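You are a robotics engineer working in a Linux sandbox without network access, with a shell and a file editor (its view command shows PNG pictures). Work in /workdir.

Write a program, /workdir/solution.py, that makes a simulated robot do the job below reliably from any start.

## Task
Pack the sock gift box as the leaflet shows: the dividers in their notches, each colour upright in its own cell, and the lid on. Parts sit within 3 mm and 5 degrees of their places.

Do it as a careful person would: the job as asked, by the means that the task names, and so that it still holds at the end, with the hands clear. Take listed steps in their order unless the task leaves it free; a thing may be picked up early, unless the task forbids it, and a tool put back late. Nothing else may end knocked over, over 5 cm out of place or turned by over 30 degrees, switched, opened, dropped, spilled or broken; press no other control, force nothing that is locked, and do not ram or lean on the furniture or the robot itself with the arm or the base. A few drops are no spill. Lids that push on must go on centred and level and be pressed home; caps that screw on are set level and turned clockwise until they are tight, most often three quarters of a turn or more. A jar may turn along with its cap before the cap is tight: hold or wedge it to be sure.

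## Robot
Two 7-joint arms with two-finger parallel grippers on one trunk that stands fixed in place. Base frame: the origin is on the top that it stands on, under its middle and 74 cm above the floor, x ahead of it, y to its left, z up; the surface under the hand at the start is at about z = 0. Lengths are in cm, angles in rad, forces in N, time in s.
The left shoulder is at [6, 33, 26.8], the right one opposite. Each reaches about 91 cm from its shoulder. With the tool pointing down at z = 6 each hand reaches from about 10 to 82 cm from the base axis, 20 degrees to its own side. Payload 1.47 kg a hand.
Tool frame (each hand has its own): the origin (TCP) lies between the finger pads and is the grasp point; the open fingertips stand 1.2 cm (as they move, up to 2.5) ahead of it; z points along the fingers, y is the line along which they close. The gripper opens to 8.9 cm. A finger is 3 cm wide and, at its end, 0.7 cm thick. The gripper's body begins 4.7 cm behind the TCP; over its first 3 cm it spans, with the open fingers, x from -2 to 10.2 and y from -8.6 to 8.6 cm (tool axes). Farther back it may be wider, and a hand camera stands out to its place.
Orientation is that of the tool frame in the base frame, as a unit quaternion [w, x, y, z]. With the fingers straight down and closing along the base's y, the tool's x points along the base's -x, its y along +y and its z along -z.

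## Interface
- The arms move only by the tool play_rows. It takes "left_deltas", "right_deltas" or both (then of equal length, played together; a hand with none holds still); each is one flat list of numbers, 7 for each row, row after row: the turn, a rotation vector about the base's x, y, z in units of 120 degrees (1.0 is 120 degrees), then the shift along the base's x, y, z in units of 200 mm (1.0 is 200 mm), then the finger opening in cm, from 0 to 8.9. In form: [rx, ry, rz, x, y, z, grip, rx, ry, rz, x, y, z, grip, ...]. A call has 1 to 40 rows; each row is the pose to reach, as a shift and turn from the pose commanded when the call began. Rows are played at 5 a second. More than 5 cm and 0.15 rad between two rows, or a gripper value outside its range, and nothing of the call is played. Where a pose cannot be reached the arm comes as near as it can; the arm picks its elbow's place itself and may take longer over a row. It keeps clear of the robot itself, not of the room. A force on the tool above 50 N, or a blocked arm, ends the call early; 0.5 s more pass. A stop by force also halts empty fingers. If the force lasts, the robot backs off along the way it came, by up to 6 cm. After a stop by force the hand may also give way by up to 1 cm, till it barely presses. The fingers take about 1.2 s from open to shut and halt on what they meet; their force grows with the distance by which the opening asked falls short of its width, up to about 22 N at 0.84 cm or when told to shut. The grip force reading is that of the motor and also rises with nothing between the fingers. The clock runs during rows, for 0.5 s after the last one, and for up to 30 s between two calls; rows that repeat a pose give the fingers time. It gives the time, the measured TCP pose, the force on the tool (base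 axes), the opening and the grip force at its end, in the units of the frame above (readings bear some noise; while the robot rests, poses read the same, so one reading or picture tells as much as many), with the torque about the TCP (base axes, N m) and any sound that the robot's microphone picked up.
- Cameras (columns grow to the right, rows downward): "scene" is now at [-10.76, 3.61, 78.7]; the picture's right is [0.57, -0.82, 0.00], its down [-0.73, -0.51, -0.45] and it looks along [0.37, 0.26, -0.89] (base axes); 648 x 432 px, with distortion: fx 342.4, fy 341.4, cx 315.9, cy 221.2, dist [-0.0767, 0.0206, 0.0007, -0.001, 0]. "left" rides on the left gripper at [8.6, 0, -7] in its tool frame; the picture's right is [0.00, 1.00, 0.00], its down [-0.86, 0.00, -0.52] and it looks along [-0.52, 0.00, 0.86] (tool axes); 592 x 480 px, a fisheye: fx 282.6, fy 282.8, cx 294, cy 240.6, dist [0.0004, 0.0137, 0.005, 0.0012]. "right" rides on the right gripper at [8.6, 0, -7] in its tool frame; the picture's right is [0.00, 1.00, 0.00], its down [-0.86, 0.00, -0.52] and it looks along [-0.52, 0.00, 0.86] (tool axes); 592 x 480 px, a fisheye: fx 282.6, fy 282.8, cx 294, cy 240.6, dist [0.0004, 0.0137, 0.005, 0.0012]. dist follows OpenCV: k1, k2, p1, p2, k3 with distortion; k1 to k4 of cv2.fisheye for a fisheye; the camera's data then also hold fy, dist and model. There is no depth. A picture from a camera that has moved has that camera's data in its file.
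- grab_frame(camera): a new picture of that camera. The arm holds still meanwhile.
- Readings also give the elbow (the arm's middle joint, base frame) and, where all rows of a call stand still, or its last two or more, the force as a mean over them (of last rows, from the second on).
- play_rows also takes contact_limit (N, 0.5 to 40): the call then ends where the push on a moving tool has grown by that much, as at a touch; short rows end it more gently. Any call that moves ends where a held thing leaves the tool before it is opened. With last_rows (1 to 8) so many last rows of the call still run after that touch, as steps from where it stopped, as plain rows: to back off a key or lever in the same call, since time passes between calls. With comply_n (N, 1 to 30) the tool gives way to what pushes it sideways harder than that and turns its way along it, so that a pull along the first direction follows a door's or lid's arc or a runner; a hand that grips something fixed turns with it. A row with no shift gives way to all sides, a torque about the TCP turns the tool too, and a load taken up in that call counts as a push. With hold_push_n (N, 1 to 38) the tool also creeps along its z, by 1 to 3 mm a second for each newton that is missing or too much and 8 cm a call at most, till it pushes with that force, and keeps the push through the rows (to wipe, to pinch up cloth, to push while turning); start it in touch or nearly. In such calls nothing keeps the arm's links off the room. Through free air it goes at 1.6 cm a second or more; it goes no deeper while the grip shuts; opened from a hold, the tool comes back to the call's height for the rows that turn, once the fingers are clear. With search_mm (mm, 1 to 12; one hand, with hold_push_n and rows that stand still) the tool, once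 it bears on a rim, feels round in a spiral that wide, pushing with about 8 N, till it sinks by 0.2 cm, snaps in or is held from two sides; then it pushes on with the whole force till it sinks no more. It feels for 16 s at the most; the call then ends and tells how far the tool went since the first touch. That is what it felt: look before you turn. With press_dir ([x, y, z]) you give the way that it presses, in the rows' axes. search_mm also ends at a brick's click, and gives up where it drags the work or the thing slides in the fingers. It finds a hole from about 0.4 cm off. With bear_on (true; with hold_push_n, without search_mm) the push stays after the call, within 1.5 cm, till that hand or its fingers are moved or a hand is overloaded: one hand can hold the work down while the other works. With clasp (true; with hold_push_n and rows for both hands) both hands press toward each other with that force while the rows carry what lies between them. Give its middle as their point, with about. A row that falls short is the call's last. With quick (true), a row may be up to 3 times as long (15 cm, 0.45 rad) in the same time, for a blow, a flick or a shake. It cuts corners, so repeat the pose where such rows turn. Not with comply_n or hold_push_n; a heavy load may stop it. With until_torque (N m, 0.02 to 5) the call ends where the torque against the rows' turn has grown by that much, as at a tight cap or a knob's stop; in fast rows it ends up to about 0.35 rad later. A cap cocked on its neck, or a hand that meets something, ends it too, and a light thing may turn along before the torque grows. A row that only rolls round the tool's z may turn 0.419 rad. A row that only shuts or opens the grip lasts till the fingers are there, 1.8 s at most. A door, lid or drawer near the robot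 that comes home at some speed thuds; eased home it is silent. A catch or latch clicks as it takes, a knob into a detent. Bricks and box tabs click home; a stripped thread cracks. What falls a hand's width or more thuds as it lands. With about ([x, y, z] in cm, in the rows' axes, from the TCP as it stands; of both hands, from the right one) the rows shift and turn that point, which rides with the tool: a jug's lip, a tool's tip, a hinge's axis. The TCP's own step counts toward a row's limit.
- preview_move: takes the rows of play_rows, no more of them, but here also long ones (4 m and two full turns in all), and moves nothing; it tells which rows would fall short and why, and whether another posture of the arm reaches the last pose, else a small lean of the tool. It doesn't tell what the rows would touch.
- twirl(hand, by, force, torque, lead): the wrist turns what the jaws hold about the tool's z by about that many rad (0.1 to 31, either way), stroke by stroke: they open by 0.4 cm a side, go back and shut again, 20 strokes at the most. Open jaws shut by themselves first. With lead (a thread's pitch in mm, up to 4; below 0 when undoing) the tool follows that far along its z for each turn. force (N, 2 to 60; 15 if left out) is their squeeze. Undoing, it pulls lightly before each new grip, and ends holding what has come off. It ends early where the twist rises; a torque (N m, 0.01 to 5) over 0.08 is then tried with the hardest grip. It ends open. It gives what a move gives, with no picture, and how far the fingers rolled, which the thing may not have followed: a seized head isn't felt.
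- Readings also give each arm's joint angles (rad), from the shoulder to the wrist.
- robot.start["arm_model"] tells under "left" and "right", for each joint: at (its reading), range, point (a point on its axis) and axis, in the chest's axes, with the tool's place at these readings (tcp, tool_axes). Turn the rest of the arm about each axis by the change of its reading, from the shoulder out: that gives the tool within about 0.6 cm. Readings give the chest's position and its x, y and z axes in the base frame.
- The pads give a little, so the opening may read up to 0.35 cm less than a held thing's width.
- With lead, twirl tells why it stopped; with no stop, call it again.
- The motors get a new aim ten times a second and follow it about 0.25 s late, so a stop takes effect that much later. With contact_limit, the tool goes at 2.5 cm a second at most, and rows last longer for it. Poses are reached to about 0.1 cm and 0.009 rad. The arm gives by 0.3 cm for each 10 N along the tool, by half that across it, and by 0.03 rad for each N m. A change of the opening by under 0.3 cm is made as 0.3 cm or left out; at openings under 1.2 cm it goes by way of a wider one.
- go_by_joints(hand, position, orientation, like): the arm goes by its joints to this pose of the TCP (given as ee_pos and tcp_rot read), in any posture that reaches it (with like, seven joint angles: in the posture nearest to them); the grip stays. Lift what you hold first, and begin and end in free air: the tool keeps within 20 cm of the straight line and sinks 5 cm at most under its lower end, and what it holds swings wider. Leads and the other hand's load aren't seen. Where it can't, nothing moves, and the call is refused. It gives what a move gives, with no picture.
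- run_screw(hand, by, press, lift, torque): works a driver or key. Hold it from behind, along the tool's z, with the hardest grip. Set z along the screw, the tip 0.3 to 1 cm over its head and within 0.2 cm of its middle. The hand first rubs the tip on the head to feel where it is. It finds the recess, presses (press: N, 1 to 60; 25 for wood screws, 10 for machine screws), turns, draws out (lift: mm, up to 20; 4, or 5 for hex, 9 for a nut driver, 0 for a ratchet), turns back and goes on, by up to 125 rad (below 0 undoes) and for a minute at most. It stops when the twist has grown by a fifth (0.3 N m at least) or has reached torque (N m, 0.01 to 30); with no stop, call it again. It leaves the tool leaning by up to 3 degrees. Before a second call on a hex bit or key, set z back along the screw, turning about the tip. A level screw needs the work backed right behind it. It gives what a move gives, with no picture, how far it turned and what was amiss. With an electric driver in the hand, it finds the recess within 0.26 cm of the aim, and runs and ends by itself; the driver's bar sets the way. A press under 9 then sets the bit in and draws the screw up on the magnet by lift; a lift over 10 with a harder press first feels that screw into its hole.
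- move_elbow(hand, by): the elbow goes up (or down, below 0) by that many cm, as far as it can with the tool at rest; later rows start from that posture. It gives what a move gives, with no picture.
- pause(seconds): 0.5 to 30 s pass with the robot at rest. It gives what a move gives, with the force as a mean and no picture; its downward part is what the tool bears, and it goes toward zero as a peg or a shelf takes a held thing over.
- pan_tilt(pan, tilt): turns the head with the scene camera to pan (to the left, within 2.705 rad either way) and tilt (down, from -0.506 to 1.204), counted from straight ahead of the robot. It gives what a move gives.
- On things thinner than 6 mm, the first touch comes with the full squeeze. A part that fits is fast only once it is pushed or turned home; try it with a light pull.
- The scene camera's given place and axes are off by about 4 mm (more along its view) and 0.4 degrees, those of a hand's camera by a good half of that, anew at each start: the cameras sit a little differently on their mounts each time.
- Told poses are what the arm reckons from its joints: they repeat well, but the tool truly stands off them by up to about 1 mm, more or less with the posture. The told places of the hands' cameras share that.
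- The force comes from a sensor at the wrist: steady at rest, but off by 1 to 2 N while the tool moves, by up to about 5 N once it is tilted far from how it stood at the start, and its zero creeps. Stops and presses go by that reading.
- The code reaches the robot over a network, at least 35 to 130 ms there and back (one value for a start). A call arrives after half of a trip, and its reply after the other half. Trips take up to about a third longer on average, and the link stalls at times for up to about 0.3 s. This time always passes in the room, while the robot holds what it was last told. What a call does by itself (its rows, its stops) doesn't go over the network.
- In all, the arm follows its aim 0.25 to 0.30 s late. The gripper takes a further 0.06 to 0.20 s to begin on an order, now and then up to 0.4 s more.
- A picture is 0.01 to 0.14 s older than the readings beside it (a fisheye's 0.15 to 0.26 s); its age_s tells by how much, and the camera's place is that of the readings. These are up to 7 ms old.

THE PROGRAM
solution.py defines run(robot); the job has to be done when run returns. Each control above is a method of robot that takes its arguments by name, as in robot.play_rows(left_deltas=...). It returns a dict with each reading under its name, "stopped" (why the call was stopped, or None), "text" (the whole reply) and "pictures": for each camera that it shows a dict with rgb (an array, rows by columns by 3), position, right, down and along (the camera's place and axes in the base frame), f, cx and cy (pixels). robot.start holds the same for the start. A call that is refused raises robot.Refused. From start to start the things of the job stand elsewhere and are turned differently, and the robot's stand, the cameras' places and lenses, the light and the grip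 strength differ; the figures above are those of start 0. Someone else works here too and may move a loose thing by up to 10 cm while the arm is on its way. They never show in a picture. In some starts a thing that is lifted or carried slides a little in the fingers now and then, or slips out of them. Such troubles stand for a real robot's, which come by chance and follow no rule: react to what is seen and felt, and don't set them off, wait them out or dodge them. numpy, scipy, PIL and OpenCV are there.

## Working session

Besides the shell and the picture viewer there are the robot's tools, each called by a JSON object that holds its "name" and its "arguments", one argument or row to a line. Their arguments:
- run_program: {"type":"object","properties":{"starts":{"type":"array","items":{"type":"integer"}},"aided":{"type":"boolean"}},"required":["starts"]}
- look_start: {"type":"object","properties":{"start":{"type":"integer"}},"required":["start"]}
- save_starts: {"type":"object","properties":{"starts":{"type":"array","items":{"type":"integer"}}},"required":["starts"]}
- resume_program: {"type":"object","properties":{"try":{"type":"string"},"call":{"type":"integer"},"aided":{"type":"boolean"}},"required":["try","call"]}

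Start 0 reads:
time: 0.0
left_ee_pos: [37.49, 41.04, 30.47]
left_tcp_rot: [0.0, 0.0, 1.0, 0.0]
left_contact_force: [0.0, 0.0, 0.0]
left_moment: [0.0, 0.0, 0.0]
left_grip_width: 8.89
left_finger_force: 0.1
left_joint angles: [-0.578, -0.55, 0.255, 2.307, 0.134, 1.37, 2.754]
left_elbow: [-2.5, 25.89, 54.41]
right_ee_pos: [49.0, 4.57, 27.18]
right_tcp_rot: [0.0, -0.001, 1.0, 0.0]
right_contact_force: [0.0, 0.0, 0.0]
right_moment: [0.0, 0.0, 0.0]
right_grip_width: 8.89
right_finger_force: 0.1
right_joint angles: [0.562, 0.333, 0.192, 1.492, -0.065, 1.323, -2.384]
right_elbow: [17.73, -24.4, 52.82]
chest position: [-0.0, -0.01, 26.8]
chest axes: [[1.0, -0.0002, 0.0], [0.0002, 1.0, 0.0], [0.0, 0.0, 1.0]]
head pan, tilt: [0.602, 1.101]
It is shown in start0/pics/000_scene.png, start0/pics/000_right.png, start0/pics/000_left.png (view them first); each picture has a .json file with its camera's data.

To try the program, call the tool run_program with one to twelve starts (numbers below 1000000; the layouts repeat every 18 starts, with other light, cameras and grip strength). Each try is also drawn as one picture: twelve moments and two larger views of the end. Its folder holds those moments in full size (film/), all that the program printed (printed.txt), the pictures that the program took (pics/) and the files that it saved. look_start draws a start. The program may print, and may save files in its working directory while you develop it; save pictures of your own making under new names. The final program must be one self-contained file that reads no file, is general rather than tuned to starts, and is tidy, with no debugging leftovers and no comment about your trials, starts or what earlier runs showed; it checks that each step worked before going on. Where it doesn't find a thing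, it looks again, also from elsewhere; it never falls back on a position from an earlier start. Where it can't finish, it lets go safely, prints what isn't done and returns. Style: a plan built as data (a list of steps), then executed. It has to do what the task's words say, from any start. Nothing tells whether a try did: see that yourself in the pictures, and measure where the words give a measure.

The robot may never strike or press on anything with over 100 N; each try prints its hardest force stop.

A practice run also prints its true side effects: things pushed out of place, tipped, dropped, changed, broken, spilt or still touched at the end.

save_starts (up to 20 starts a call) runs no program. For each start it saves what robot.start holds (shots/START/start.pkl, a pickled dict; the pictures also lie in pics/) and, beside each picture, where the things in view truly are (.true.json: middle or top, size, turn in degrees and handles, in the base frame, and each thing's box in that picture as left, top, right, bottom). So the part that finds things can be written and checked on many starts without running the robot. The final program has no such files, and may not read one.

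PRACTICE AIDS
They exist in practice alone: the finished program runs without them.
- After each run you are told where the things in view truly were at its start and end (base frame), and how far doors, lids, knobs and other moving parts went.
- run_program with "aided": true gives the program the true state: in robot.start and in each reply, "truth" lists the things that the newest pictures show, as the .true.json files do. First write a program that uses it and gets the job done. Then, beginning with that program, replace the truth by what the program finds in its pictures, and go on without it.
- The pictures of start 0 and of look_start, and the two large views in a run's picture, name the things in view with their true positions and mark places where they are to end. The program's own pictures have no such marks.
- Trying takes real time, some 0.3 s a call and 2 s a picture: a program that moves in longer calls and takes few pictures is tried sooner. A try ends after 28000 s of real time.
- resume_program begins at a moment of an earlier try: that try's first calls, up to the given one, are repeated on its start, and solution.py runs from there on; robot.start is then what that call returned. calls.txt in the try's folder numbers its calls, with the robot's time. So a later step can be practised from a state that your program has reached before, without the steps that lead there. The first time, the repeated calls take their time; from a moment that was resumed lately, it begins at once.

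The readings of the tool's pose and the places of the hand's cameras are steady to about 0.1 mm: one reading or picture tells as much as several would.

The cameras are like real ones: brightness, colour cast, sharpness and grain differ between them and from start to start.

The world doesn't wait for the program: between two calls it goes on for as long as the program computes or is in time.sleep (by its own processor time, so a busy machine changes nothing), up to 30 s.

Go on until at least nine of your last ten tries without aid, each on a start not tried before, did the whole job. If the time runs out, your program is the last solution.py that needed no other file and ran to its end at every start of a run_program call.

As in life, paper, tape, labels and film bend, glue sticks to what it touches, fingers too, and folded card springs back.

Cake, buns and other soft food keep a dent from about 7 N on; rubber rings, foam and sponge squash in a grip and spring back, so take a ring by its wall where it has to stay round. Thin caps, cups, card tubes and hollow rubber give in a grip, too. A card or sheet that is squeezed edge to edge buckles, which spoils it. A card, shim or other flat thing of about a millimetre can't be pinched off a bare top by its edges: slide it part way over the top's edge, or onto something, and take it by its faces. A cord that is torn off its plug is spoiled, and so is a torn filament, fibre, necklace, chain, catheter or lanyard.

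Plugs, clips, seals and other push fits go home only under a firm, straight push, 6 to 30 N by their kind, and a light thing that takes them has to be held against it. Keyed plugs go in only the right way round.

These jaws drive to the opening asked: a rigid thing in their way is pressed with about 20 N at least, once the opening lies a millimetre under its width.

```bash
cd /workdir; ls -laR . | head -50; cat start0/pics/*.json; nproc; free -g; python3 -c "import cv2, numpy, scipy; print(cv2.__version__, numpy.__version__, scipy.__version__)"
```

```text
.:
total 16
drwxr-xr-x  4 agent agent 4096 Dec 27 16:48 .
drwxr-xr-x 22 root  root  4096 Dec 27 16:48 ..
drwxr-xr-x  2 agent agent 4096 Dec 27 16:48 pics
drwxr-xr-x  3 agent agent 4096 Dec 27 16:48 start0

./pics:
total 8
drwxr-xr-x 2 agent agent 4096 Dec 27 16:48 .
drwxr-xr-x 4 agent agent 4096 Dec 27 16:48 ..

./start0:
total 12
drwxr-xr-x 3 agent agent 4096 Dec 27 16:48 .
drwxr-xr-x 4 agent agent 4096 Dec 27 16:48 ..
drwxr-xr-x 2 agent agent 4096 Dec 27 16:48 pics

./start0/pics:
total 1192
drwxr-xr-x 2 agent agent   4096 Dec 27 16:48 .
drwxr-xr-x 3 agent agent   4096 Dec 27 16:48 ..
-rw-r--r-- 1 agent agent    264 Jan  1  1970 000_left.json
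-rw-r--r-- 1 agent agent 382212 Jan  1  1970 000_left.png
-rw-r--r-- 1 agent agent    263 Jan  1  1970 000_right.json
-rw-r--r-- 1 agent agent 392122 Jan  1  1970 000_right.png
-rw-r--r-- 1 agent agent    270 Jan  1  1970 000_scene.json
-rw-r--r-- 1 agent agent 418146 Jan  1  1970 000_scene.png
{"position": [28.84, 41.06, 37.58], "right": [-0.0004, 1.0, 0.0007], "down": [0.8555, -0.0, 0.5178], "along": [0.5178, 0.0007, -0.8555], "f": 282.6, "cx": 294.0, "cy": 240.6, "fy": 282.8, "dist": [0.0004, 0.0137, 0.005, 0.0012], "model": "fisheye", "age_s": 0.203}{"position": [40.41, 4.58, 34.2], "right": [-0.0018, 1.0, 0.0004], "down": [0.8561, 0.0013, 0.5167], "along": [0.5167, 0.0012, -0.8561], "f": 282.6, "cx": 294.0, "cy": 240.6, "fy": 282.8, "dist": [0.0004, 0.0137, 0.005, 0.0012], "model": "fisheye", "age_s": 0.18}{"position": [-10.76, 3.61, 78.7], "right": [0.5666, -0.824, 0.0], "down": [-0.7346, -0.5052, -0.453], "along": [0.3733, 0.2567, -0.8915], "f": 342.4, "cx": 315.9, "cy": 221.2, "fy": 341.4, "dist": [-0.0767, 0.0206, 0.0007, -0.001, 0], "model": "radial", "age_s": 0.031}2
               total        used        free      shared  buff/cache   available
Mem:               3           0           3           0           0           3
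Swap:              0           0           0
4.12.0 2.3.5 1.16.1
```

View /workdir/start0/pics/000_scene.png

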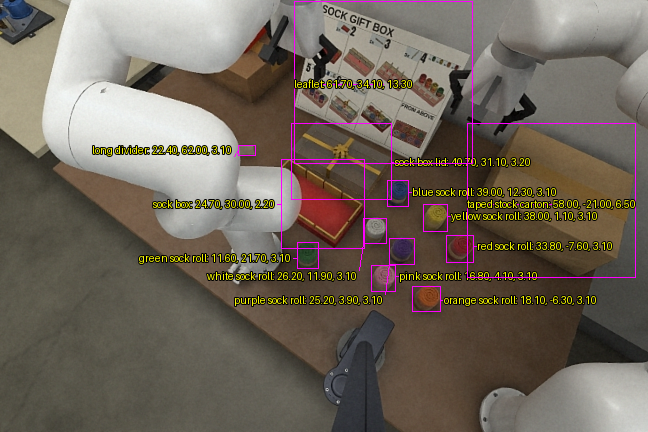

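View /workdir/start0/pics/000_right.png

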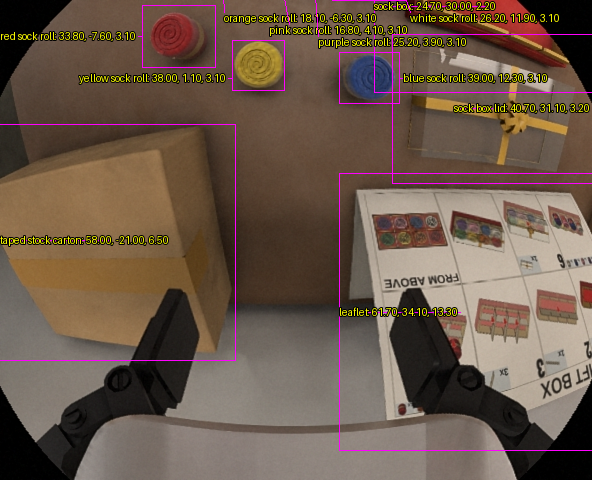

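View /workdir/start0/pics/000_left.png

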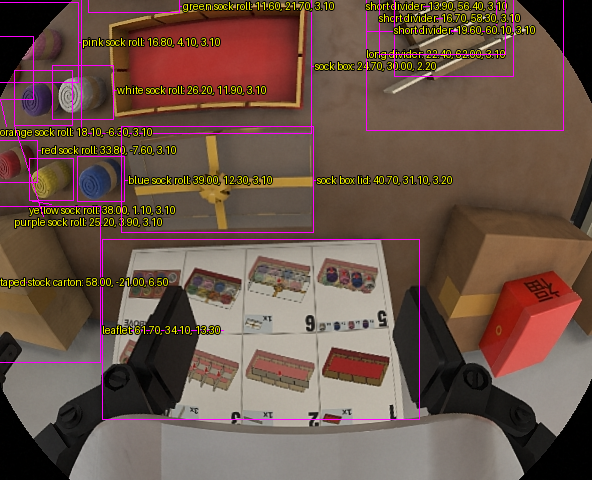

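{"name": "save_starts", "arguments": {
  "starts": [0,1,2,3,4,5,6,7,8,9,10,11,12,13,14,15,16,17]
}}

```text
shots/0: start.pkl, pics/000_scene.true.json, pics/000_right.true.json, pics/000_left.true.json
shots/1: start.pkl, pics/000_scene.true.json, pics/000_right.true.json, pics/000_left.true.json
shots/2: start.pkl, pics/000_scene.true.json, pics/000_right.true.json, pics/000_left.true.json
shots/3: start.pkl, pics/000_scene.true.json, pics/000_right.true.json, pics/000_left.true.json
shots/4: start.pkl, pics/000_scene.true.json, pics/000_right.true.json, pics/000_left.true.json
shots/5: start.pkl, pics/000_scene.true.json, pics/000_right.true.json, pics/000_left.true.json
shots/6: start.pkl, pics/000_scene.true.json, pics/000_right.true.json, pics/000_left.true.json
shots/7: start.pkl, pics/000_scene.true.json, pics/000_right.true.json, pics/000_left.true.json
shots/8: start.pkl, pics/000_scene.true.json, pics/000_right.true.json, pics/000_left.true.json
shots/9: start.pkl, pics/000_scene.true.json, pics/000_right.true.json, pics/000_left.true.json
shots/10: start.pkl, pics/000_scene.true.json, pics/000_right.true.json, pics/000_left.true.json
shots/11: start.pkl, pics/000_scene.true.json, pics/000_right.true.json, pics/000_left.true.json
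shots/12: start.pkl, pics/000_scene.true.json, pics/000_right.true.json, pics/000_left.true.json
shots/13: start.pkl, pics/000_scene.true.json, pics/000_right.true.json, pics/000_left.true.json
shots/14: start.pkl, pics/000_scene.true.json, pics/000_right.true.json, pics/000_left.true.json
shots/15: start.pkl, pics/000_scene.true.json, pics/000_right.true.json, pics/000_left.true.json
shots/16: start.pkl, pics/000_scene.true.json, pics/000_right.true.json, pics/000_left.true.json
shots/17: start.pkl, pics/000_scene.true.json, pics/000_right.true.json, pics/000_left.true.json
```

```bash
cd /workdir; ls -R shots/0; cat shots/0/pics/*.true.json
```

```text
shots/0:
pics
start.pkl

shots/0/pics:
000_left.json
000_left.png
000_left.true.json
000_right.json
000_right.png
000_right.true.json
000_scene.json
000_scene.png
000_scene.true.json
{"time_s": 0.0, "things": [{"name": "sock box", "centre": [24.7, 30.0, 2.2], "size": [24.5, 12.9, 4.4], "yaw": -92.0, "tilt": 0, "foot_top_z": [0.0, 4.4], "box": [81, -4, 311, 133]}, {"name": "long divider", "centre": [22.4, 62.0, 3.1], "size": [23.5, 0.3, 3.8], "yaw": -57.0, "tilt": 0, "foot_top_z": [1.2, 5.0], "box": [366, -20, 563, 130]}, {"name": "short divider", "centre": [13.9, 56.4, 3.1], "size": [11.9, 0.3, 3.8], "yaw": -57.0, "tilt": 0, "foot_top_z": [1.2, 5.0], "box": [366, -61, 496, 31]}, {"name": "short divider", "centre": [16.7, 58.3, 3.1], "size": [11.9, 0.3, 3.8], "yaw": -57.0, "tilt": 0, "foot_top_z": [1.2, 5.0], "box": [379, -37, 505, 54]}, {"name": "short divider", "centre": [19.6, 60.1, 3.1], "size": [11.9, 0.3, 3.8], "yaw": -57.0, "tilt": 0, "foot_top_z": [1.2, 5.0], "box": [394, -13, 513, 76]}, {"name": "red sock roll", "centre": [33.8, -7.6, 3.1], "size": [4.8, 4.8, 6.2], "yaw": -63.0, "tilt": 0, "foot_top_z": [0.0, 6.2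], "box": [-7, 140, 37, 182]}, {"name": "orange sock roll", "centre": [18.1, -6.3, 3.1], "size": [4.8, 4.8, 6.2], "yaw": -25.0, "tilt": 0, "foot_top_z": [0.0, 6.2], "box": [-20, 36, 33, 99]}, {"name": "yellow sock roll", "centre": [38.0, 1.1, 3.1], "size": [4.8, 4.8, 6.2], "yaw": 19.0, "tilt": 0, "foot_top_z": [0.0, 6.2], "box": [29, 158, 73, 200]}, {"name": "green sock roll", "centre": [11.6, 21.7, 3.1], "size": [4.8, 4.8, 6.2], "yaw": 77.0, "tilt": 0, "foot_top_z": [0.0, 6.2], "box": [88, -67, 179, 12]}, {"name": "white sock roll", "centre": [26.2, 11.9, 3.1], "size": [4.8, 4.8, 6.2], "yaw": 93.0, "tilt": 0, "foot_top_z": [0.0, 6.2], "box": [52, 65, 113, 119]}, {"name": "blue sock roll", "centre": [39.0, 12.3, 3.1], "size": [4.8, 4.8, 6.2], "yaw": 144.0, "tilt": 0, "foot_top_z": [0.0, 6.2], "box": [77, 156, 124, 201]}, {"name": "pink sock roll", "centre": [16.8, 4.1, 3.1], "size": [4.8, 4.8, 6.2], "yaw": 166.0, "tilt": 0, "foot_top_z": [0.0, 6.2], "box": [-1, 2, 78, 82]}, {"name": "purple sock roll", "centre": [25.2, 3.9, 3.1], "size": [4.8, 4.8, 6.2], "yaw": -109.0, "tilt": 0, "foot_top_z": [0.0, 6.2], "box": [14, 70, 72, 125]}, {"name": "sock box lid", "centre": [40.7, 31.1, 3.2], "size": [24.4, 12.8, 6.4], "yaw": -89.0, "tilt": 0, "foot_top_z": [0.0, 6.4], "box": [121, 126, 313, 232]}, {"name": "leaflet", "centre": [61.7, 34.1, 13.3], "size": [42.0, 19.3, 26.5], "yaw": -87.0, "tilt": 0, "foot_top_z": [0.0, 26.5], "box": [102, 239, 419, 419]}, {"name": "taped stock carton", "centre": [58.0, -21.0, 6.5], "size": [30.0, 26.0, 13.0], "yaw": -88.0, "tilt": 0, "foot_top_z": [0.0, 13.0], "box": [-38, 206, 100, 362]}]}{"time_s": 0.0, "things": [{"name": "sock box", "centre": [24.7, 30.0, 2.2], "size": [24.5, 12.9, 4.4], "yaw": -92.0, "tilt": 0, "foot_top_z": [0.0, 4.4], "box":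 [374, -86, 606, 92]}, {"name": "long divider", "centre": [22.4, 62.0, 3.1], "size": [23.5, 0.3, 3.8], "yaw": -57.0, "tilt": 0, "foot_top_z": [1.2, 5.0]}, {"name": "short divider", "centre": [13.9, 56.4, 3.1], "size": [11.9, 0.3, 3.8], "yaw": -57.0, "tilt": 0, "foot_top_z": [1.2, 5.0]}, {"name": "short divider", "centre": [16.7, 58.3, 3.1], "size": [11.9, 0.3, 3.8], "yaw": -57.0, "tilt": 0, "foot_top_z": [1.2, 5.0]}, {"name": "short divider", "centre": [19.6, 60.1, 3.1], "size": [11.9, 0.3, 3.8], "yaw": -57.0, "tilt": 0, "foot_top_z": [1.2, 5.0]}, {"name": "red sock roll", "centre": [33.8, -7.6, 3.1], "size": [4.8, 4.8, 6.2], "yaw": -63.0, "tilt": 0, "foot_top_z": [0.0, 6.2], "box": [142, 5, 215, 67]}, {"name": "orange sock roll", "centre": [18.1, -6.3, 3.1], "size": [4.8, 4.8, 6.2], "yaw": -25.0, "tilt": 0, "foot_top_z": [0.0, 6.2], "box": [162, -87, 220, -56]}, {"name": "yellow sock roll", "centre": [38.0, 1.1, 3.1], "size": [4.8, 4.8, 6.2], "yaw": 19.0, "tilt": 0, "foot_top_z": [0.0, 6.2], "box": [232, 40, 284, 90]}, {"name": "green sock roll", "centre": [11.6, 21.7, 3.1], "size": [4.8, 4.8, 6.2], "yaw": 77.0, "tilt": 0, "foot_top_z": [0.0, 6.2]}, {"name": "white sock roll", "centre": [26.2, 11.9, 3.1], "size": [4.8, 4.8, 6.2], "yaw": 93.0, "tilt": 0, "foot_top_z": [0.0, 6.2], "box": [332, -67, 406, 0]}, {"name": "blue sock roll", "centre": [39.0, 12.3, 3.1], "size": [4.8, 4.8, 6.2], "yaw": 144.0, "tilt": 0, "foot_top_z": [0.0, 6.2], "box": [339, 52, 399, 103]}, {"name": "pink sock roll", "centre": [16.8, 4.1, 3.1], "size": [4.8, 4.8, 6.2], "yaw": 166.0, "tilt": 0, "foot_top_z": [0.0, 6.2], "box": [269, -92, 309, -80]}, {"name": "purple sock roll", "centre": [25.2, 3.9, 3.1], "size": [4.8, 4.8, 6.2], "yaw": -109.0, "tilt": 0, "foot_top_z": [0.0, 6.2], "box": [257, -77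, 314, -17]}, {"name": "sock box lid", "centre": [40.7, 31.1, 3.2], "size": [24.4, 12.8, 6.4], "yaw": -89.0, "tilt": 0, "foot_top_z": [0.0, 6.4], "box": [392, 34, 592, 183]}, {"name": "leaflet", "centre": [61.7, 34.1, 13.3], "size": [42.0, 19.3, 26.5], "yaw": -87.0, "tilt": 0, "foot_top_z": [0.0, 26.5], "box": [339, 173, 625, 450]}, {"name": "taped stock carton", "centre": [58.0, -21.0, 6.5], "size": [30.0, 26.0, 13.0], "yaw": -88.0, "tilt": 0, "foot_top_z": [0.0, 13.0], "box": [-19, 124, 235, 360]}]}{"time_s": 0.0, "things": [{"name": "sock box", "centre": [24.7, 30.0, 2.2], "size": [24.5, 12.9, 4.4], "yaw": -92.0, "tilt": 0, "foot_top_z": [0.0, 4.4], "box": [281, 159, 364, 248]}, {"name": "long divider", "centre": [22.4, 62.0, 3.1], "size": [23.5, 0.3, 3.8], "yaw": -57.0, "tilt": 0, "foot_top_z": [1.2, 5.0], "box": [238, 145, 255, 155]}, {"name": "short divider", "centre": [13.9, 56.4, 3.1], "size": [11.9, 0.3, 3.8], "yaw": -57.0, "tilt": 0, "foot_top_z": [1.2, 5.0]}, {"name": "short divider", "centre": [16.7, 58.3, 3.1], "size": [11.9, 0.3, 3.8], "yaw": -57.0, "tilt": 0, "foot_top_z": [1.2, 5.0]}, {"name": "short divider", "centre": [19.6, 60.1, 3.1], "size": [11.9, 0.3, 3.8], "yaw": -57.0, "tilt": 0, "foot_top_z": [1.2, 5.0]}, {"name": "red sock roll", "centre": [33.8, -7.6, 3.1], "size": [4.8, 4.8, 6.2], "yaw": -63.0, "tilt": 0, "foot_top_z": [0.0, 6.2], "box": [446, 235, 473, 262]}, {"name": "orange sock roll", "centre": [18.1, -6.3, 3.1], "size": [4.8, 4.8, 6.2], "yaw": -25.0, "tilt": 0, "foot_top_z": [0.0, 6.2], "box": [412, 286, 440, 311]}, {"name": "yellow sock roll", "centre": [38.0, 1.1, 3.1], "size": [4.8, 4.8, 6.2], "yaw": 19.0, "tilt": 0, "foot_top_z": [0.0, 6.2], "box": [423, 204, 447, 231]}, {"name": "green sock roll", "centre": [11.6, 21.7, 3.1], "size":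 [4.8, 4.8, 6.2], "yaw": 77.0, "tilt": 0, "foot_top_z": [0.0, 6.2], "box": [297, 242, 318, 268]}, {"name": "white sock roll", "centre": [26.2, 11.9, 3.1], "size": [4.8, 4.8, 6.2], "yaw": 93.0, "tilt": 0, "foot_top_z": [0.0, 6.2], "box": [363, 218, 386, 243]}, {"name": "blue sock roll", "centre": [39.0, 12.3, 3.1], "size": [4.8, 4.8, 6.2], "yaw": 144.0, "tilt": 0, "foot_top_z": [0.0, 6.2], "box": [387, 180, 408, 206]}, {"name": "pink sock roll", "centre": [16.8, 4.1, 3.1], "size": [4.8, 4.8, 6.2], "yaw": 166.0, "tilt": 0, "foot_top_z": [0.0, 6.2], "box": [371, 265, 395, 291]}, {"name": "purple sock roll", "centre": [25.2, 3.9, 3.1], "size": [4.8, 4.8, 6.2], "yaw": -109.0, "tilt": 0, "foot_top_z": [0.0, 6.2], "box": [389, 238, 414, 264]}, {"name": "sock box lid", "centre": [40.7, 31.1, 3.2], "size": [24.4, 12.8, 6.4], "yaw": -89.0, "tilt": 0, "foot_top_z": [0.0, 6.4], "box": [291, 123, 391, 199]}, {"name": "leaflet", "centre": [61.7, 34.1, 13.3], "size": [42.0, 19.3, 26.5], "yaw": -87.0, "tilt": 0, "foot_top_z": [0.0, 26.5], "box": [294, 1, 472, 163]}, {"name": "taped stock carton", "centre": [58.0, -21.0, 6.5], "size": [30.0, 26.0, 13.0], "yaw": -88.0, "tilt": 0, "foot_top_z": [0.0, 13.0], "box": [467, 123, 635, 277]}]}
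```

```bash
cd /workdir; mkdir -p dev out; cat > dev/m.py <<'E'
import json,pickle,numpy as np
from PIL import Image
for s in range(18):
    t=json.load(open(f'shots/{s}/pics/000_scene.true.json'))['things']
    st=pickle.load(open(f'shots/{s}/start.pkl','rb'))
    print(s, st['left_ee_pos'], st['right_ee_pos'], st['chest position'], st['head pan, tilt'])
    seen={}
    for c in ['scene','left','right']:
        for x in json.load(open(f'shots/{s}/pics/000_{c}.true.json'))['things']:
            seen[(x['name'],tuple(x['centre']))]=x
    print('   ', '; '.join(f"{x['name'].replace(' sock roll','')} {x['centre'][:2]} {x['yaw']:.0f}"+(f" {x['size']}" if 'roll' not in x['name'] and s in (1,2,3,4,5) else '') for x in seen.values()))
print(st.keys()); print(st['arm_model']); print(st['text'])
for k in range(3):
    W=Image.new('RGB',(648*3,432*2))
    for i in range(6):
        W.paste(Image.open(f'shots/{k*6+i}/pics/000_scene.png'),(i%3*648,i//3*432))
    W.save(f'out/m{k}.png')
E
python3 dev/m.py
```

```text
0 [37.49, 41.04, 30.47] [49.0, 4.57, 27.18] [-0.0, -0.01, 26.8] [0.602, 1.101]
    sock box [24.7, 30.0] -92; long divider [22.4, 62.0] -57; short divider [13.9, 56.4] -57; short divider [16.7, 58.3] -57; short divider [19.6, 60.1] -57; red [33.8, -7.6] -63; orange [18.1, -6.3] -25; yellow [38.0, 1.1] 19; green [11.6, 21.7] 77; white [26.2, 11.9] 93; blue [39.0, 12.3] 144; pink [16.8, 4.1] 166; purple [25.2, 3.9] -109; sock box lid [40.7, 31.1] -89; leaflet [61.7, 34.1] -87; taped stock carton [58.0, -21.0] -88
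1 [6.86, 73.05, 32.58] [45.62, 7.63, 27.04] [0.01, 0.01, 26.78] [0.482, 1.072]
    sock box [26.8, 31.5] -91 [24.5, 12.9, 4.4]; long divider [27.1, 57.1] -115 [23.5, 0.3, 3.8]; short divider [17.9, 61.4] -115 [11.9, 0.3, 3.8]; short divider [21.0, 60.0] -115 [11.9, 0.3, 3.8]; short divider [24.1, 58.6] -115 [11.9, 0.3, 3.8]; red [33.0, -8.9] -94; orange [20.0, -5.8] -44; yellow [38.2, -0.3] -9; green [18.9, 12.7] 27; white [30.0, 11.9] 106; blue [46.9, 13.5] 145; pink [10.8, 3.6] -171; purple [28.7, 3.5] -104; sock box lid [43.3, 34.2] -97 [24.4, 12.8, 6.4]; taped stock carton [58.0, -21.0] -88 [30.0, 26.0, 13.0]; slotted block [22.5, 59.3] -115 [10.0, 13.4, 2.3]
2 [41.23, 46.88, 28.68] [45.58, 8.09, 24.6] [-0.0, 0.01, 26.79] [0.309, 1.061]
    sock box [22.9, 26.6] -79 [24.5, 12.9, 4.4]; long divider [37.7, 56.5] -90 [23.5, 0.3, 3.8]; short divider [27.5, 56.5] -90 [11.9, 0.3, 3.8]; short divider [30.9, 56.5] -90 [11.9, 0.3, 3.8]; short divider [34.3, 56.5] -90 [11.9, 0.3, 3.8]; red [39.7, -10.8] -104; orange [25.5, -13.0] -80; yellow [40.3, -2.3] 14; green [16.9, 8.9] 74; white [30.4, 7.5] 98; blue [38.8, 6.5] 161; pink [11.8, -1.2] -153; purple [23.6, -4.4] -151; sock box lid [42.3, 26.2] -93 [24.4, 12.8, 6.4]; leaflet [62.4, 25.0] -90 [42.0, 19.3, 26.5]; slotted block [32.6, 56.5] -90 [10.0, 13.4, 2.3]
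3 [40.95, 34.41, 29.89] [53.06, 0.03, 26.99] [0.01, 0.01, 26.79] [0.281, 1.134]
    sock box [23.2, 15.5] -95 [24.5, 12.9, 4.4]; long divider [35.5, 44.6] -92 [23.5, 0.3, 3.8]; short divider [25.3, 44.9] -92 [11.9, 0.3, 3.8]; short divider [28.7, 44.8] -92 [11.9, 0.3, 3.8]; short divider [32.1, 44.7] -92 [11.9, 0.3, 3.8]; red [37.0, -20.8] -75; orange [9.0, -8.1] -51; yellow [40.1, -12.5] 22; green [21.1, -2.5] 43; white [29.9, -1.4] 96; blue [42.1, -1.3] 170; pink [21.3, -12.9] 169; purple [30.0, -12.8] -115; sock box lid [40.4, 17.7] -91 [24.4, 12.8, 6.4]; leaflet [60.6, 12.4] -90 [42.0, 19.3, 26.5]; slotted block [30.4, 44.7] -92 [10.0, 13.4, 2.3]
4 [10.87, 72.77, 28.05] [46.25, 0.04, 29.86] [-0.02, 0.01, 26.8] [0.323, 1.091]
    sock box [25.5, 20.0] -90 [24.5, 12.9, 4.4]; long divider [23.4, 45.3] -72 [23.5, 0.3, 3.8]; short divider [13.7, 42.2] -72 [11.9, 0.3, 3.8]; short divider [17.0, 43.2] -72 [11.9, 0.3, 3.8]; short divider [20.2, 44.3] -72 [11.9, 0.3, 3.8]; red [30.4, -15.7] -75; orange [21.1, -14.2] -61; yellow [45.9, -3.4] -8; green [11.8, 1.7] 17; white [26.4, 2.1] 125; blue [44.6, 8.3] 142; pink [21.7, -5.9] -171; purple [35.1, -8.0] -115; sock box lid [42.2, 27.2] -97 [24.4, 12.8, 6.4]; leaflet [62.6, 16.7] -90 [42.0, 19.3, 26.5]; slotted block [18.6, 43.7] -72 [10.0, 13.4, 2.3]
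5 [6.84, 73.01, 35.25] [38.99, 3.97, 34.74] [-0.02, 0.02, 26.8] [0.684, 1.11]
    sock box [26.6, 31.3] -91 [24.5, 12.9, 4.4]; long divider [38.3, 61.4] -87 [23.5, 0.3, 3.8]; short divider [28.1, 60.9] -87 [11.9, 0.3, 3.8]; short divider [31.5, 61.0] -87 [11.9, 0.3, 3.8]; short divider [34.9, 61.2] -87 [11.9, 0.3, 3.8]; red [34.5, -4.4] -105; orange [24.3, -4.9] -23; yellow [47.5, 3.9] -15; green [10.6, 15.4] 30; white [26.8, 11.7] 98; blue [40.7, 13.7] 123; pink [15.9, 3.2] 155; purple [37.0, 5.3] -126; sock box lid [42.5, 32.0] -90 [24.4, 12.8, 6.4]; taped stock carton [58.0, -21.0] -88 [30.0, 26.0, 13.0]; leaflet [61.0, 29.9] -90 [42.0, 19.3, 26.5]
6 [9.06, 72.93, 35.17] [49.55, 2.34, 28.54] [-0.01, 0.01, 26.8] [0.464, 1.122]
    sock box [24.2, 20.1] -80; long divider [22.9, 46.3] -126; short divider [14.7, 52.3] -126; short divider [17.4, 50.3] -126; short divider [20.2, 48.3] -126; red [35.9, -16.5] -72; orange [27.2, -14.8] -59; yellow [47.8, -1.6] 7; green [10.2, 2.8] 73; white [29.5, 2.6] 95; blue [43.7, 7.8] 165; pink [11.9, -8.0] 155; purple [30.0, -5.6] -105; sock box lid [42.3, 25.3] -90; leaflet [61.9, 18.4] -91; taped stock carton [58.0, -31.0] -88
7 [9.49, 72.94, 27.01] [52.89, -1.58, 26.04] [-0.01, -0.0, 26.81] [0.346, 1.1]
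    sock box [25.0, 21.0] -97; long divider [22.0, 49.5] -53; short divider [14.0, 43.3] -53; short divider [16.6, 45.3] -53; short divider [19.3, 47.4] -53; red [33.0, -14.2] -95; orange [21.9, -14.0] -79; yellow [45.8, -7.0] 2; green [21.1, 2.8] 58; white [29.5, 2.0] 93; blue [42.7, 1.7] 121; pink [14.0, -6.6] -143; purple [30.0, -6.5] -121; sock box lid [41.9, 20.9] -93; leaflet [61.3, 20.3] -90; taped stock carton [58.0, -31.0] -88
8 [6.83, 73.02, 32.79] [45.53, 8.21, 29.86] [-0.0, -0.02, 26.77] [0.365, 1.082]
    sock box [25.1, 23.9] -90; long divider [24.5, 52.2] -111; short divider [15.0, 55.8] -111; short divider [18.2, 54.6] -111; short divider [21.3, 53.4] -111; red [36.5, -10.5] -94; orange [17.3, -13.4] -69; yellow [43.8, -1.3] -4; green [11.9, 10.5] 69; white [24.5, 6.5] 94; blue [44.4, 12.5] 119; pink [32.2, 6.7] -173; purple [26.7, -4.9] -97; sock box lid [40.9, 31.9] -87; leaflet [60.6, 18.8] -89; slotted block [19.8, 54.0] -111
9 [36.89, 41.84, 30.58] [46.26, 0.95, 34.77] [0.0, 0.0, 26.79] [0.304, 1.075]
    sock box [24.8, 21.5] -92; long divider [33.2, 49.3] -117; short divider [24.0, 53.9] -117; short divider [27.1, 52.3] -117; short divider [30.1, 50.8] -117; red [30.3, -16.5] -116; orange [19.0, -14.9] -44; yellow [38.8, -6.8] 6; green [21.8, 3.0] 62; white [30.0, 1.5] 98; blue [41.7, 1.5] 149; pink [18.4, -6.0] -131; purple [27.7, -7.8] -108; sock box lid [41.8, 19.9] -83; slotted block [28.6, 51.6] -117; leaflet [62.6, 18.1] -90
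10 [20.77, 70.23, 28.99] [46.23, 1.23, 24.7] [0.01, 0.0, 26.81] [0.379, 1.115]
    sock box [26.2, 20.3] -98; long divider [37.6, 52.2] -66; short divider [28.3, 48.0] -66; short divider [31.4, 49.4] -66; short divider [34.5, 50.8] -66; red [33.5, -16.0] -91; orange [12.4, -12.4] -42; yellow [43.1, -8.2] -1; green [10.4, 3.4] 72; white [26.7, 1.9] 95; blue [42.6, 2.5] 173; pink [22.3, -5.3] 167; purple [30.3, -6.9] -138; sock box lid [42.6, 20.8] -90; leaflet [61.3, 21.7] -88; slotted block [33.0, 50.1] -66
11 [6.84, 73.02, 26.34] [54.96, -33.06, 21.63] [0.0, 0.01, 26.78] [0.382, 0.998]
    sock box [22.2, 21.9] -80; long divider [25.8, 50.7] -105; short divider [16.0, 53.4] -105; short divider [19.2, 52.5] -105; short divider [22.5, 51.6] -105; red [33.5, -15.6] -114; orange [9.8, -2.6] -10; yellow [46.2, 4.7] -15; green [21.8, 3.0] 28; white [30.4, 4.1] 94; blue [45.7, 12.9] 131; pink [19.0, -5.1] 177; purple [35.6, -3.6] -138; sock box lid [40.1, 30.6] -92; taped stock carton [58.0, -31.0] -88; slotted block [20.9, 52.1] -105
12 [6.88, 73.0, 26.24] [46.23, 2.36, 27.84] [-0.02, 0.01, 26.79] [0.555, 1.056]
    sock box [24.5, 32.5] -88; long divider [32.1, 60.3] -77; short divider [22.1, 58.1] -77; short divider [25.5, 58.8] -77; short divider [28.8, 59.6] -77; red [36.1, -6.6] -122; orange [27.8, -6.3] -74; yellow [46.1, 11.5] 5; green [9.5, 20.8] 82; white [24.7, 11.5] 97; blue [37.7, 16.2] 168; pink [16.0, 5.4] -173; purple [37.6, 6.7] -83; sock box lid [42.3, 34.0] -90; taped stock carton [58.0, -21.0] -88; slotted block [27.1, 59.2] -77
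13 [38.76, 40.86, 30.53] [49.06, 7.13, 27.08] [0.0, 0.01, 26.81] [0.389, 1.056]
    sock box [25.5, 28.3] -84; long divider [33.7, 56.6] -84; short divider [23.5, 55.6] -84; short divider [26.9, 55.9] -84; short divider [30.3, 56.3] -84; red [33.8, -10.5] -83; orange [22.6, -9.6] -13; yellow [41.2, -3.0] 0; green [15.7, 5.6] 81; white [26.4, 7.3] 80; blue [40.1, 9.5] 150; pink [18.7, -1.6] 169; purple [32.9, -2.8] -105; sock box lid [43.7, 28.2] -90; leaflet [61.7, 25.1] -91; slotted block [28.6, 56.1] -84
14 [34.39, 46.8, 35.31] [46.27, 0.95, 35.07] [0.0, 0.0, 26.81] [0.562, 1.091]
    sock box [26.9, 30.0] -88; long divider [26.5, 55.2] -125; short divider [18.1, 61.0] -125; short divider [20.9, 59.1] -125; short divider [23.7, 57.1] -125; red [35.8, -5.3] -70; orange [20.7, -6.8] -54; yellow [46.9, 7.2] -18; green [10.8, 20.2] 36; white [24.3, 11.3] 95; blue [39.0, 8.6] 137; pink [10.7, 3.8] -174; purple [22.2, 4.3] -84; sock box lid [42.5, 32.0] -90; taped stock carton [58.0, -21.0] -88; slotted block [22.3, 58.1] -125
15 [6.85, 73.01, 35.32] [46.29, 0.48, 28.39] [-0.01, -0.01, 26.81] [0.389, 1.121]
    sock box [23.7, 19.5] -86; long divider [21.2, 46.4] -98; short divider [11.1, 47.9] -98; short divider [14.5, 47.4] -98; short divider [17.8, 46.9] -98; red [33.9, -14.6] -61; orange [8.2, -5.9] -19; yellow [38.2, -6.6] 3; green [21.4, 1.6] 57; white [29.7, 2.5] 95; blue [38.6, 5.9] 166; pink [22.1, -10.2] -175; purple [30.3, -6.0] -116; sock box lid [41.0, 23.2] -90; leaflet [61.3, 20.2] -89; taped stock carton [58.0, -31.0] -88
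16 [6.85, 73.05, 32.21] [38.56, 6.65, 33.09] [-0.02, -0.02, 26.79] [0.37, 1.105]
    sock box [23.9, 20.1] -91; long divider [27.1, 45.8] -82; short divider [17.0, 44.4] -82; short divider [20.4, 44.9] -82; short divider [23.7, 45.4] -82; red [32.9, -18.4] -77; orange [13.2, -3.3] -58; yellow [46.0, -7.0] 30; green [8.9, 10.1] 27; white [22.6, 2.5] 117; blue [38.0, 1.5] 145; pink [21.2, -7.4] 161; purple [30.3, -8.1] -118; sock box lid [41.2, 19.4] -96; leaflet [61.1, 20.6] -87; slotted block [22.0, 45.1] -82
17 [40.43, 49.71, 30.14] [56.18, -2.29, 25.55] [0.0, -0.0, 26.81] [0.248, 1.072]
    sock box [27.2, 18.9] -89; long divider [35.8, 47.5] -64; short divider [26.7, 42.9] -64; short divider [29.7, 44.5] -64; short divider [32.7, 46.0] -64; red [30.3, -14.7] -80; orange [13.0, -5.6] -32; yellow [39.6, -7.0] 3; green [16.0, 8.7] 74; white [25.3, 1.6] 84; blue [41.0, 0.5] 174; pink [21.6, -9.0] -172; purple [29.8, -7.0] -118; sock box lid [42.5, 22.0] -90; leaflet [60.7, 16.9] -92; slotted block [31.2, 45.2] -64
dict_keys(['stopped', 'text', 'time', 'left_ee_pos', 'left_tcp_rot', 'left_contact_force', 'left_moment', 'left_grip_width', 'left_finger_force', 'left_joint angles', 'left_elbow', 'right_ee_pos', 'right_tcp_rot', 'right_contact_force', 'right_moment', 'right_grip_width', 'right_finger_force', 'right_joint angles', 'right_elbow', 'chest position', 'chest axes', 'head pan, tilt', 'pictures', 'arm_model'])
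{'left': {'at': [-0.77475, -0.33964, 0.27454, 2.15758, 0.09477, 1.31458, 2.60281], 'range': [[-3.05433, 3.05433], [-2.02458, 2.05949], [-3.05433, 3.05433], [-0.05236, 3.15905], [-3.05433, 3.05433], [-1.65806, 3.10669], [-3.05433, 3.05433]], 'point': [[6.0, 33.0, 0.0], [6.0, 33.0, 0.0], [-0.98, 26.17, 27.63], [3.43, 28.49, 29.31], [33.91, 45.87, 28.04], [33.91, 45.87, 28.04], [40.42, 49.76, 18.33]], 'axis': [[0.0, 0.0, -1.0], [-0.6995, 0.7146, 0.0], [0.2381, 0.233, -0.9429], [-0.4906, 0.8667, 0.0903], [-0.8298, -0.4963, 0.2551], [-0.5135, 0.8581, -0.0012], [0.0008, 0.0018, 1.0]], 'slides': [False, False, False, False, False, False, False], 'tcp': [40.41, 49.73, 3.35], 'tool_axes': [[-1.0, -0.0006, 0.0008], [-0.0006, 1.0, -0.0018], [-0.0008, -0.0018, -1.0]]}, 'right': {'at': [0.1391, 0.44244, 0.53477, 1.43902, -0.22672, 1.32017, -2.45411], 'range': [[-3.05433, 3.05433], [-2.02458, 2.05949], [-3.05433, 3.05433], [-0.05236, 3.15905], [-3.05433, 3.05433], [-1.65806, 3.10669], [-3.05433, 3.05433]], 'point': [[6.0, -33.0, 0.0], [6.0, -33.0, 0.0], [18.42, -31.26, 26.48], [22.09, -28.04, 24.55], [50.29, -7.15, 23.43], [50.29, -7.15, 23.43], [56.18, -2.31, 13.75]], 'axis': [[0.0, 0.0, 1.0], [-0.1387, 0.9903, 0.0], [0.424, 0.0594, 0.9037], [-0.5755, 0.7882, 0.2182], [0.749, 0.6151, -0.2463], [-0.6345, 0.7729, 0.0004], [0.0011, 0.0014, -1.0]], 'slides': [False, False, False, False, False, False, False], 'tcp': [56.19, -2.29, -1.23], 'tool_axes': [[-1.0, 0.0001, -0.0011], [0.0001, 1.0, 0.0014], [0.0011, 0.0014, -1.0]]}}
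time: 0.0
left_ee_pos: [40.43, 49.71, 30.14]
left_tcp_rot: [0.0, 0.0, 1.0, -0.001]
left_contact_force: [0.0, 0.0, 0.0]
left_moment: [0.0, 0.0, 0.0]
left_grip_width: 8.88
left_finger_force: 0.0
left_joint angles: [-0.775, -0.34, 0.274, 2.157, 0.094, 1.314, 2.602]
left_elbow: [3.42, 28.5, 56.11]
right_ee_pos: [56.18, -2.29, 25.55]
right_tcp_rot: [0.001, 0.0, 1.0, 0.001]
right_contact_force: [0.0, 0.0, 0.0]
right_moment: [0.0, 0.0, 0.0]
right_grip_width: 8.88
right_finger_force: 0.2
right_joint angles: [0.14, 0.442, 0.534, 1.438, -0.227, 1.319, -2.454]
right_elbow: [22.08, -27.99, 51.3]
chest position: [0.0, -0.0, 26.81]
chest axes: [[1.0, -0.0002, 0.0], [0.0002, 1.0, 0.0], [0.0, 0.0, 1.0]]
head pan, tilt: [0.248, 1.072]
```

View /workdir/out/m0.png

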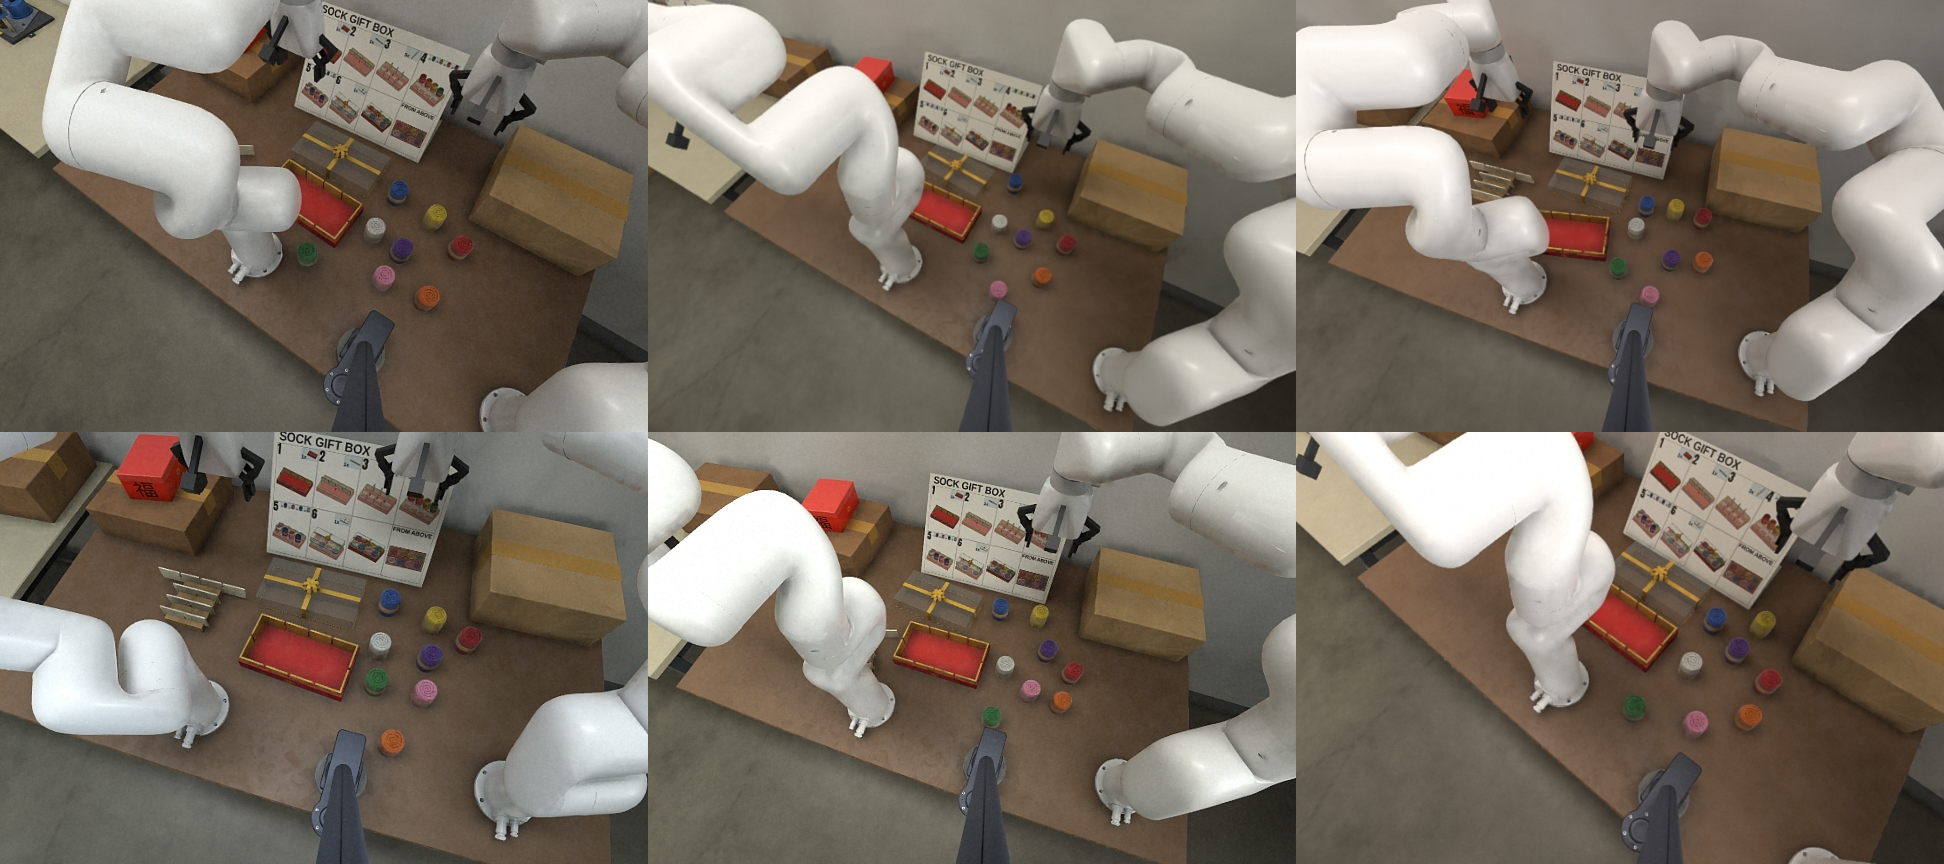

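```bash
cd /workdir; cat > dev/m.py <<'E'
from PIL import Image
W=Image.new('RGB',(592*3,480*2))
for i,s in enumerate([0,2,3,9,13,17]):
    W.paste(Image.open(f'shots/{s}/pics/000_left.png'),(i%3*592,i//3*480))
W.save(f'out/ml.png')
im=Image.open('shots/3/pics/000_scene.png').crop((140,0,480,300)).resize((1700,1500),Image.LANCZOS); im.save('out/z.png')
E
python3 dev/m.py
```

```text
(no output)
```

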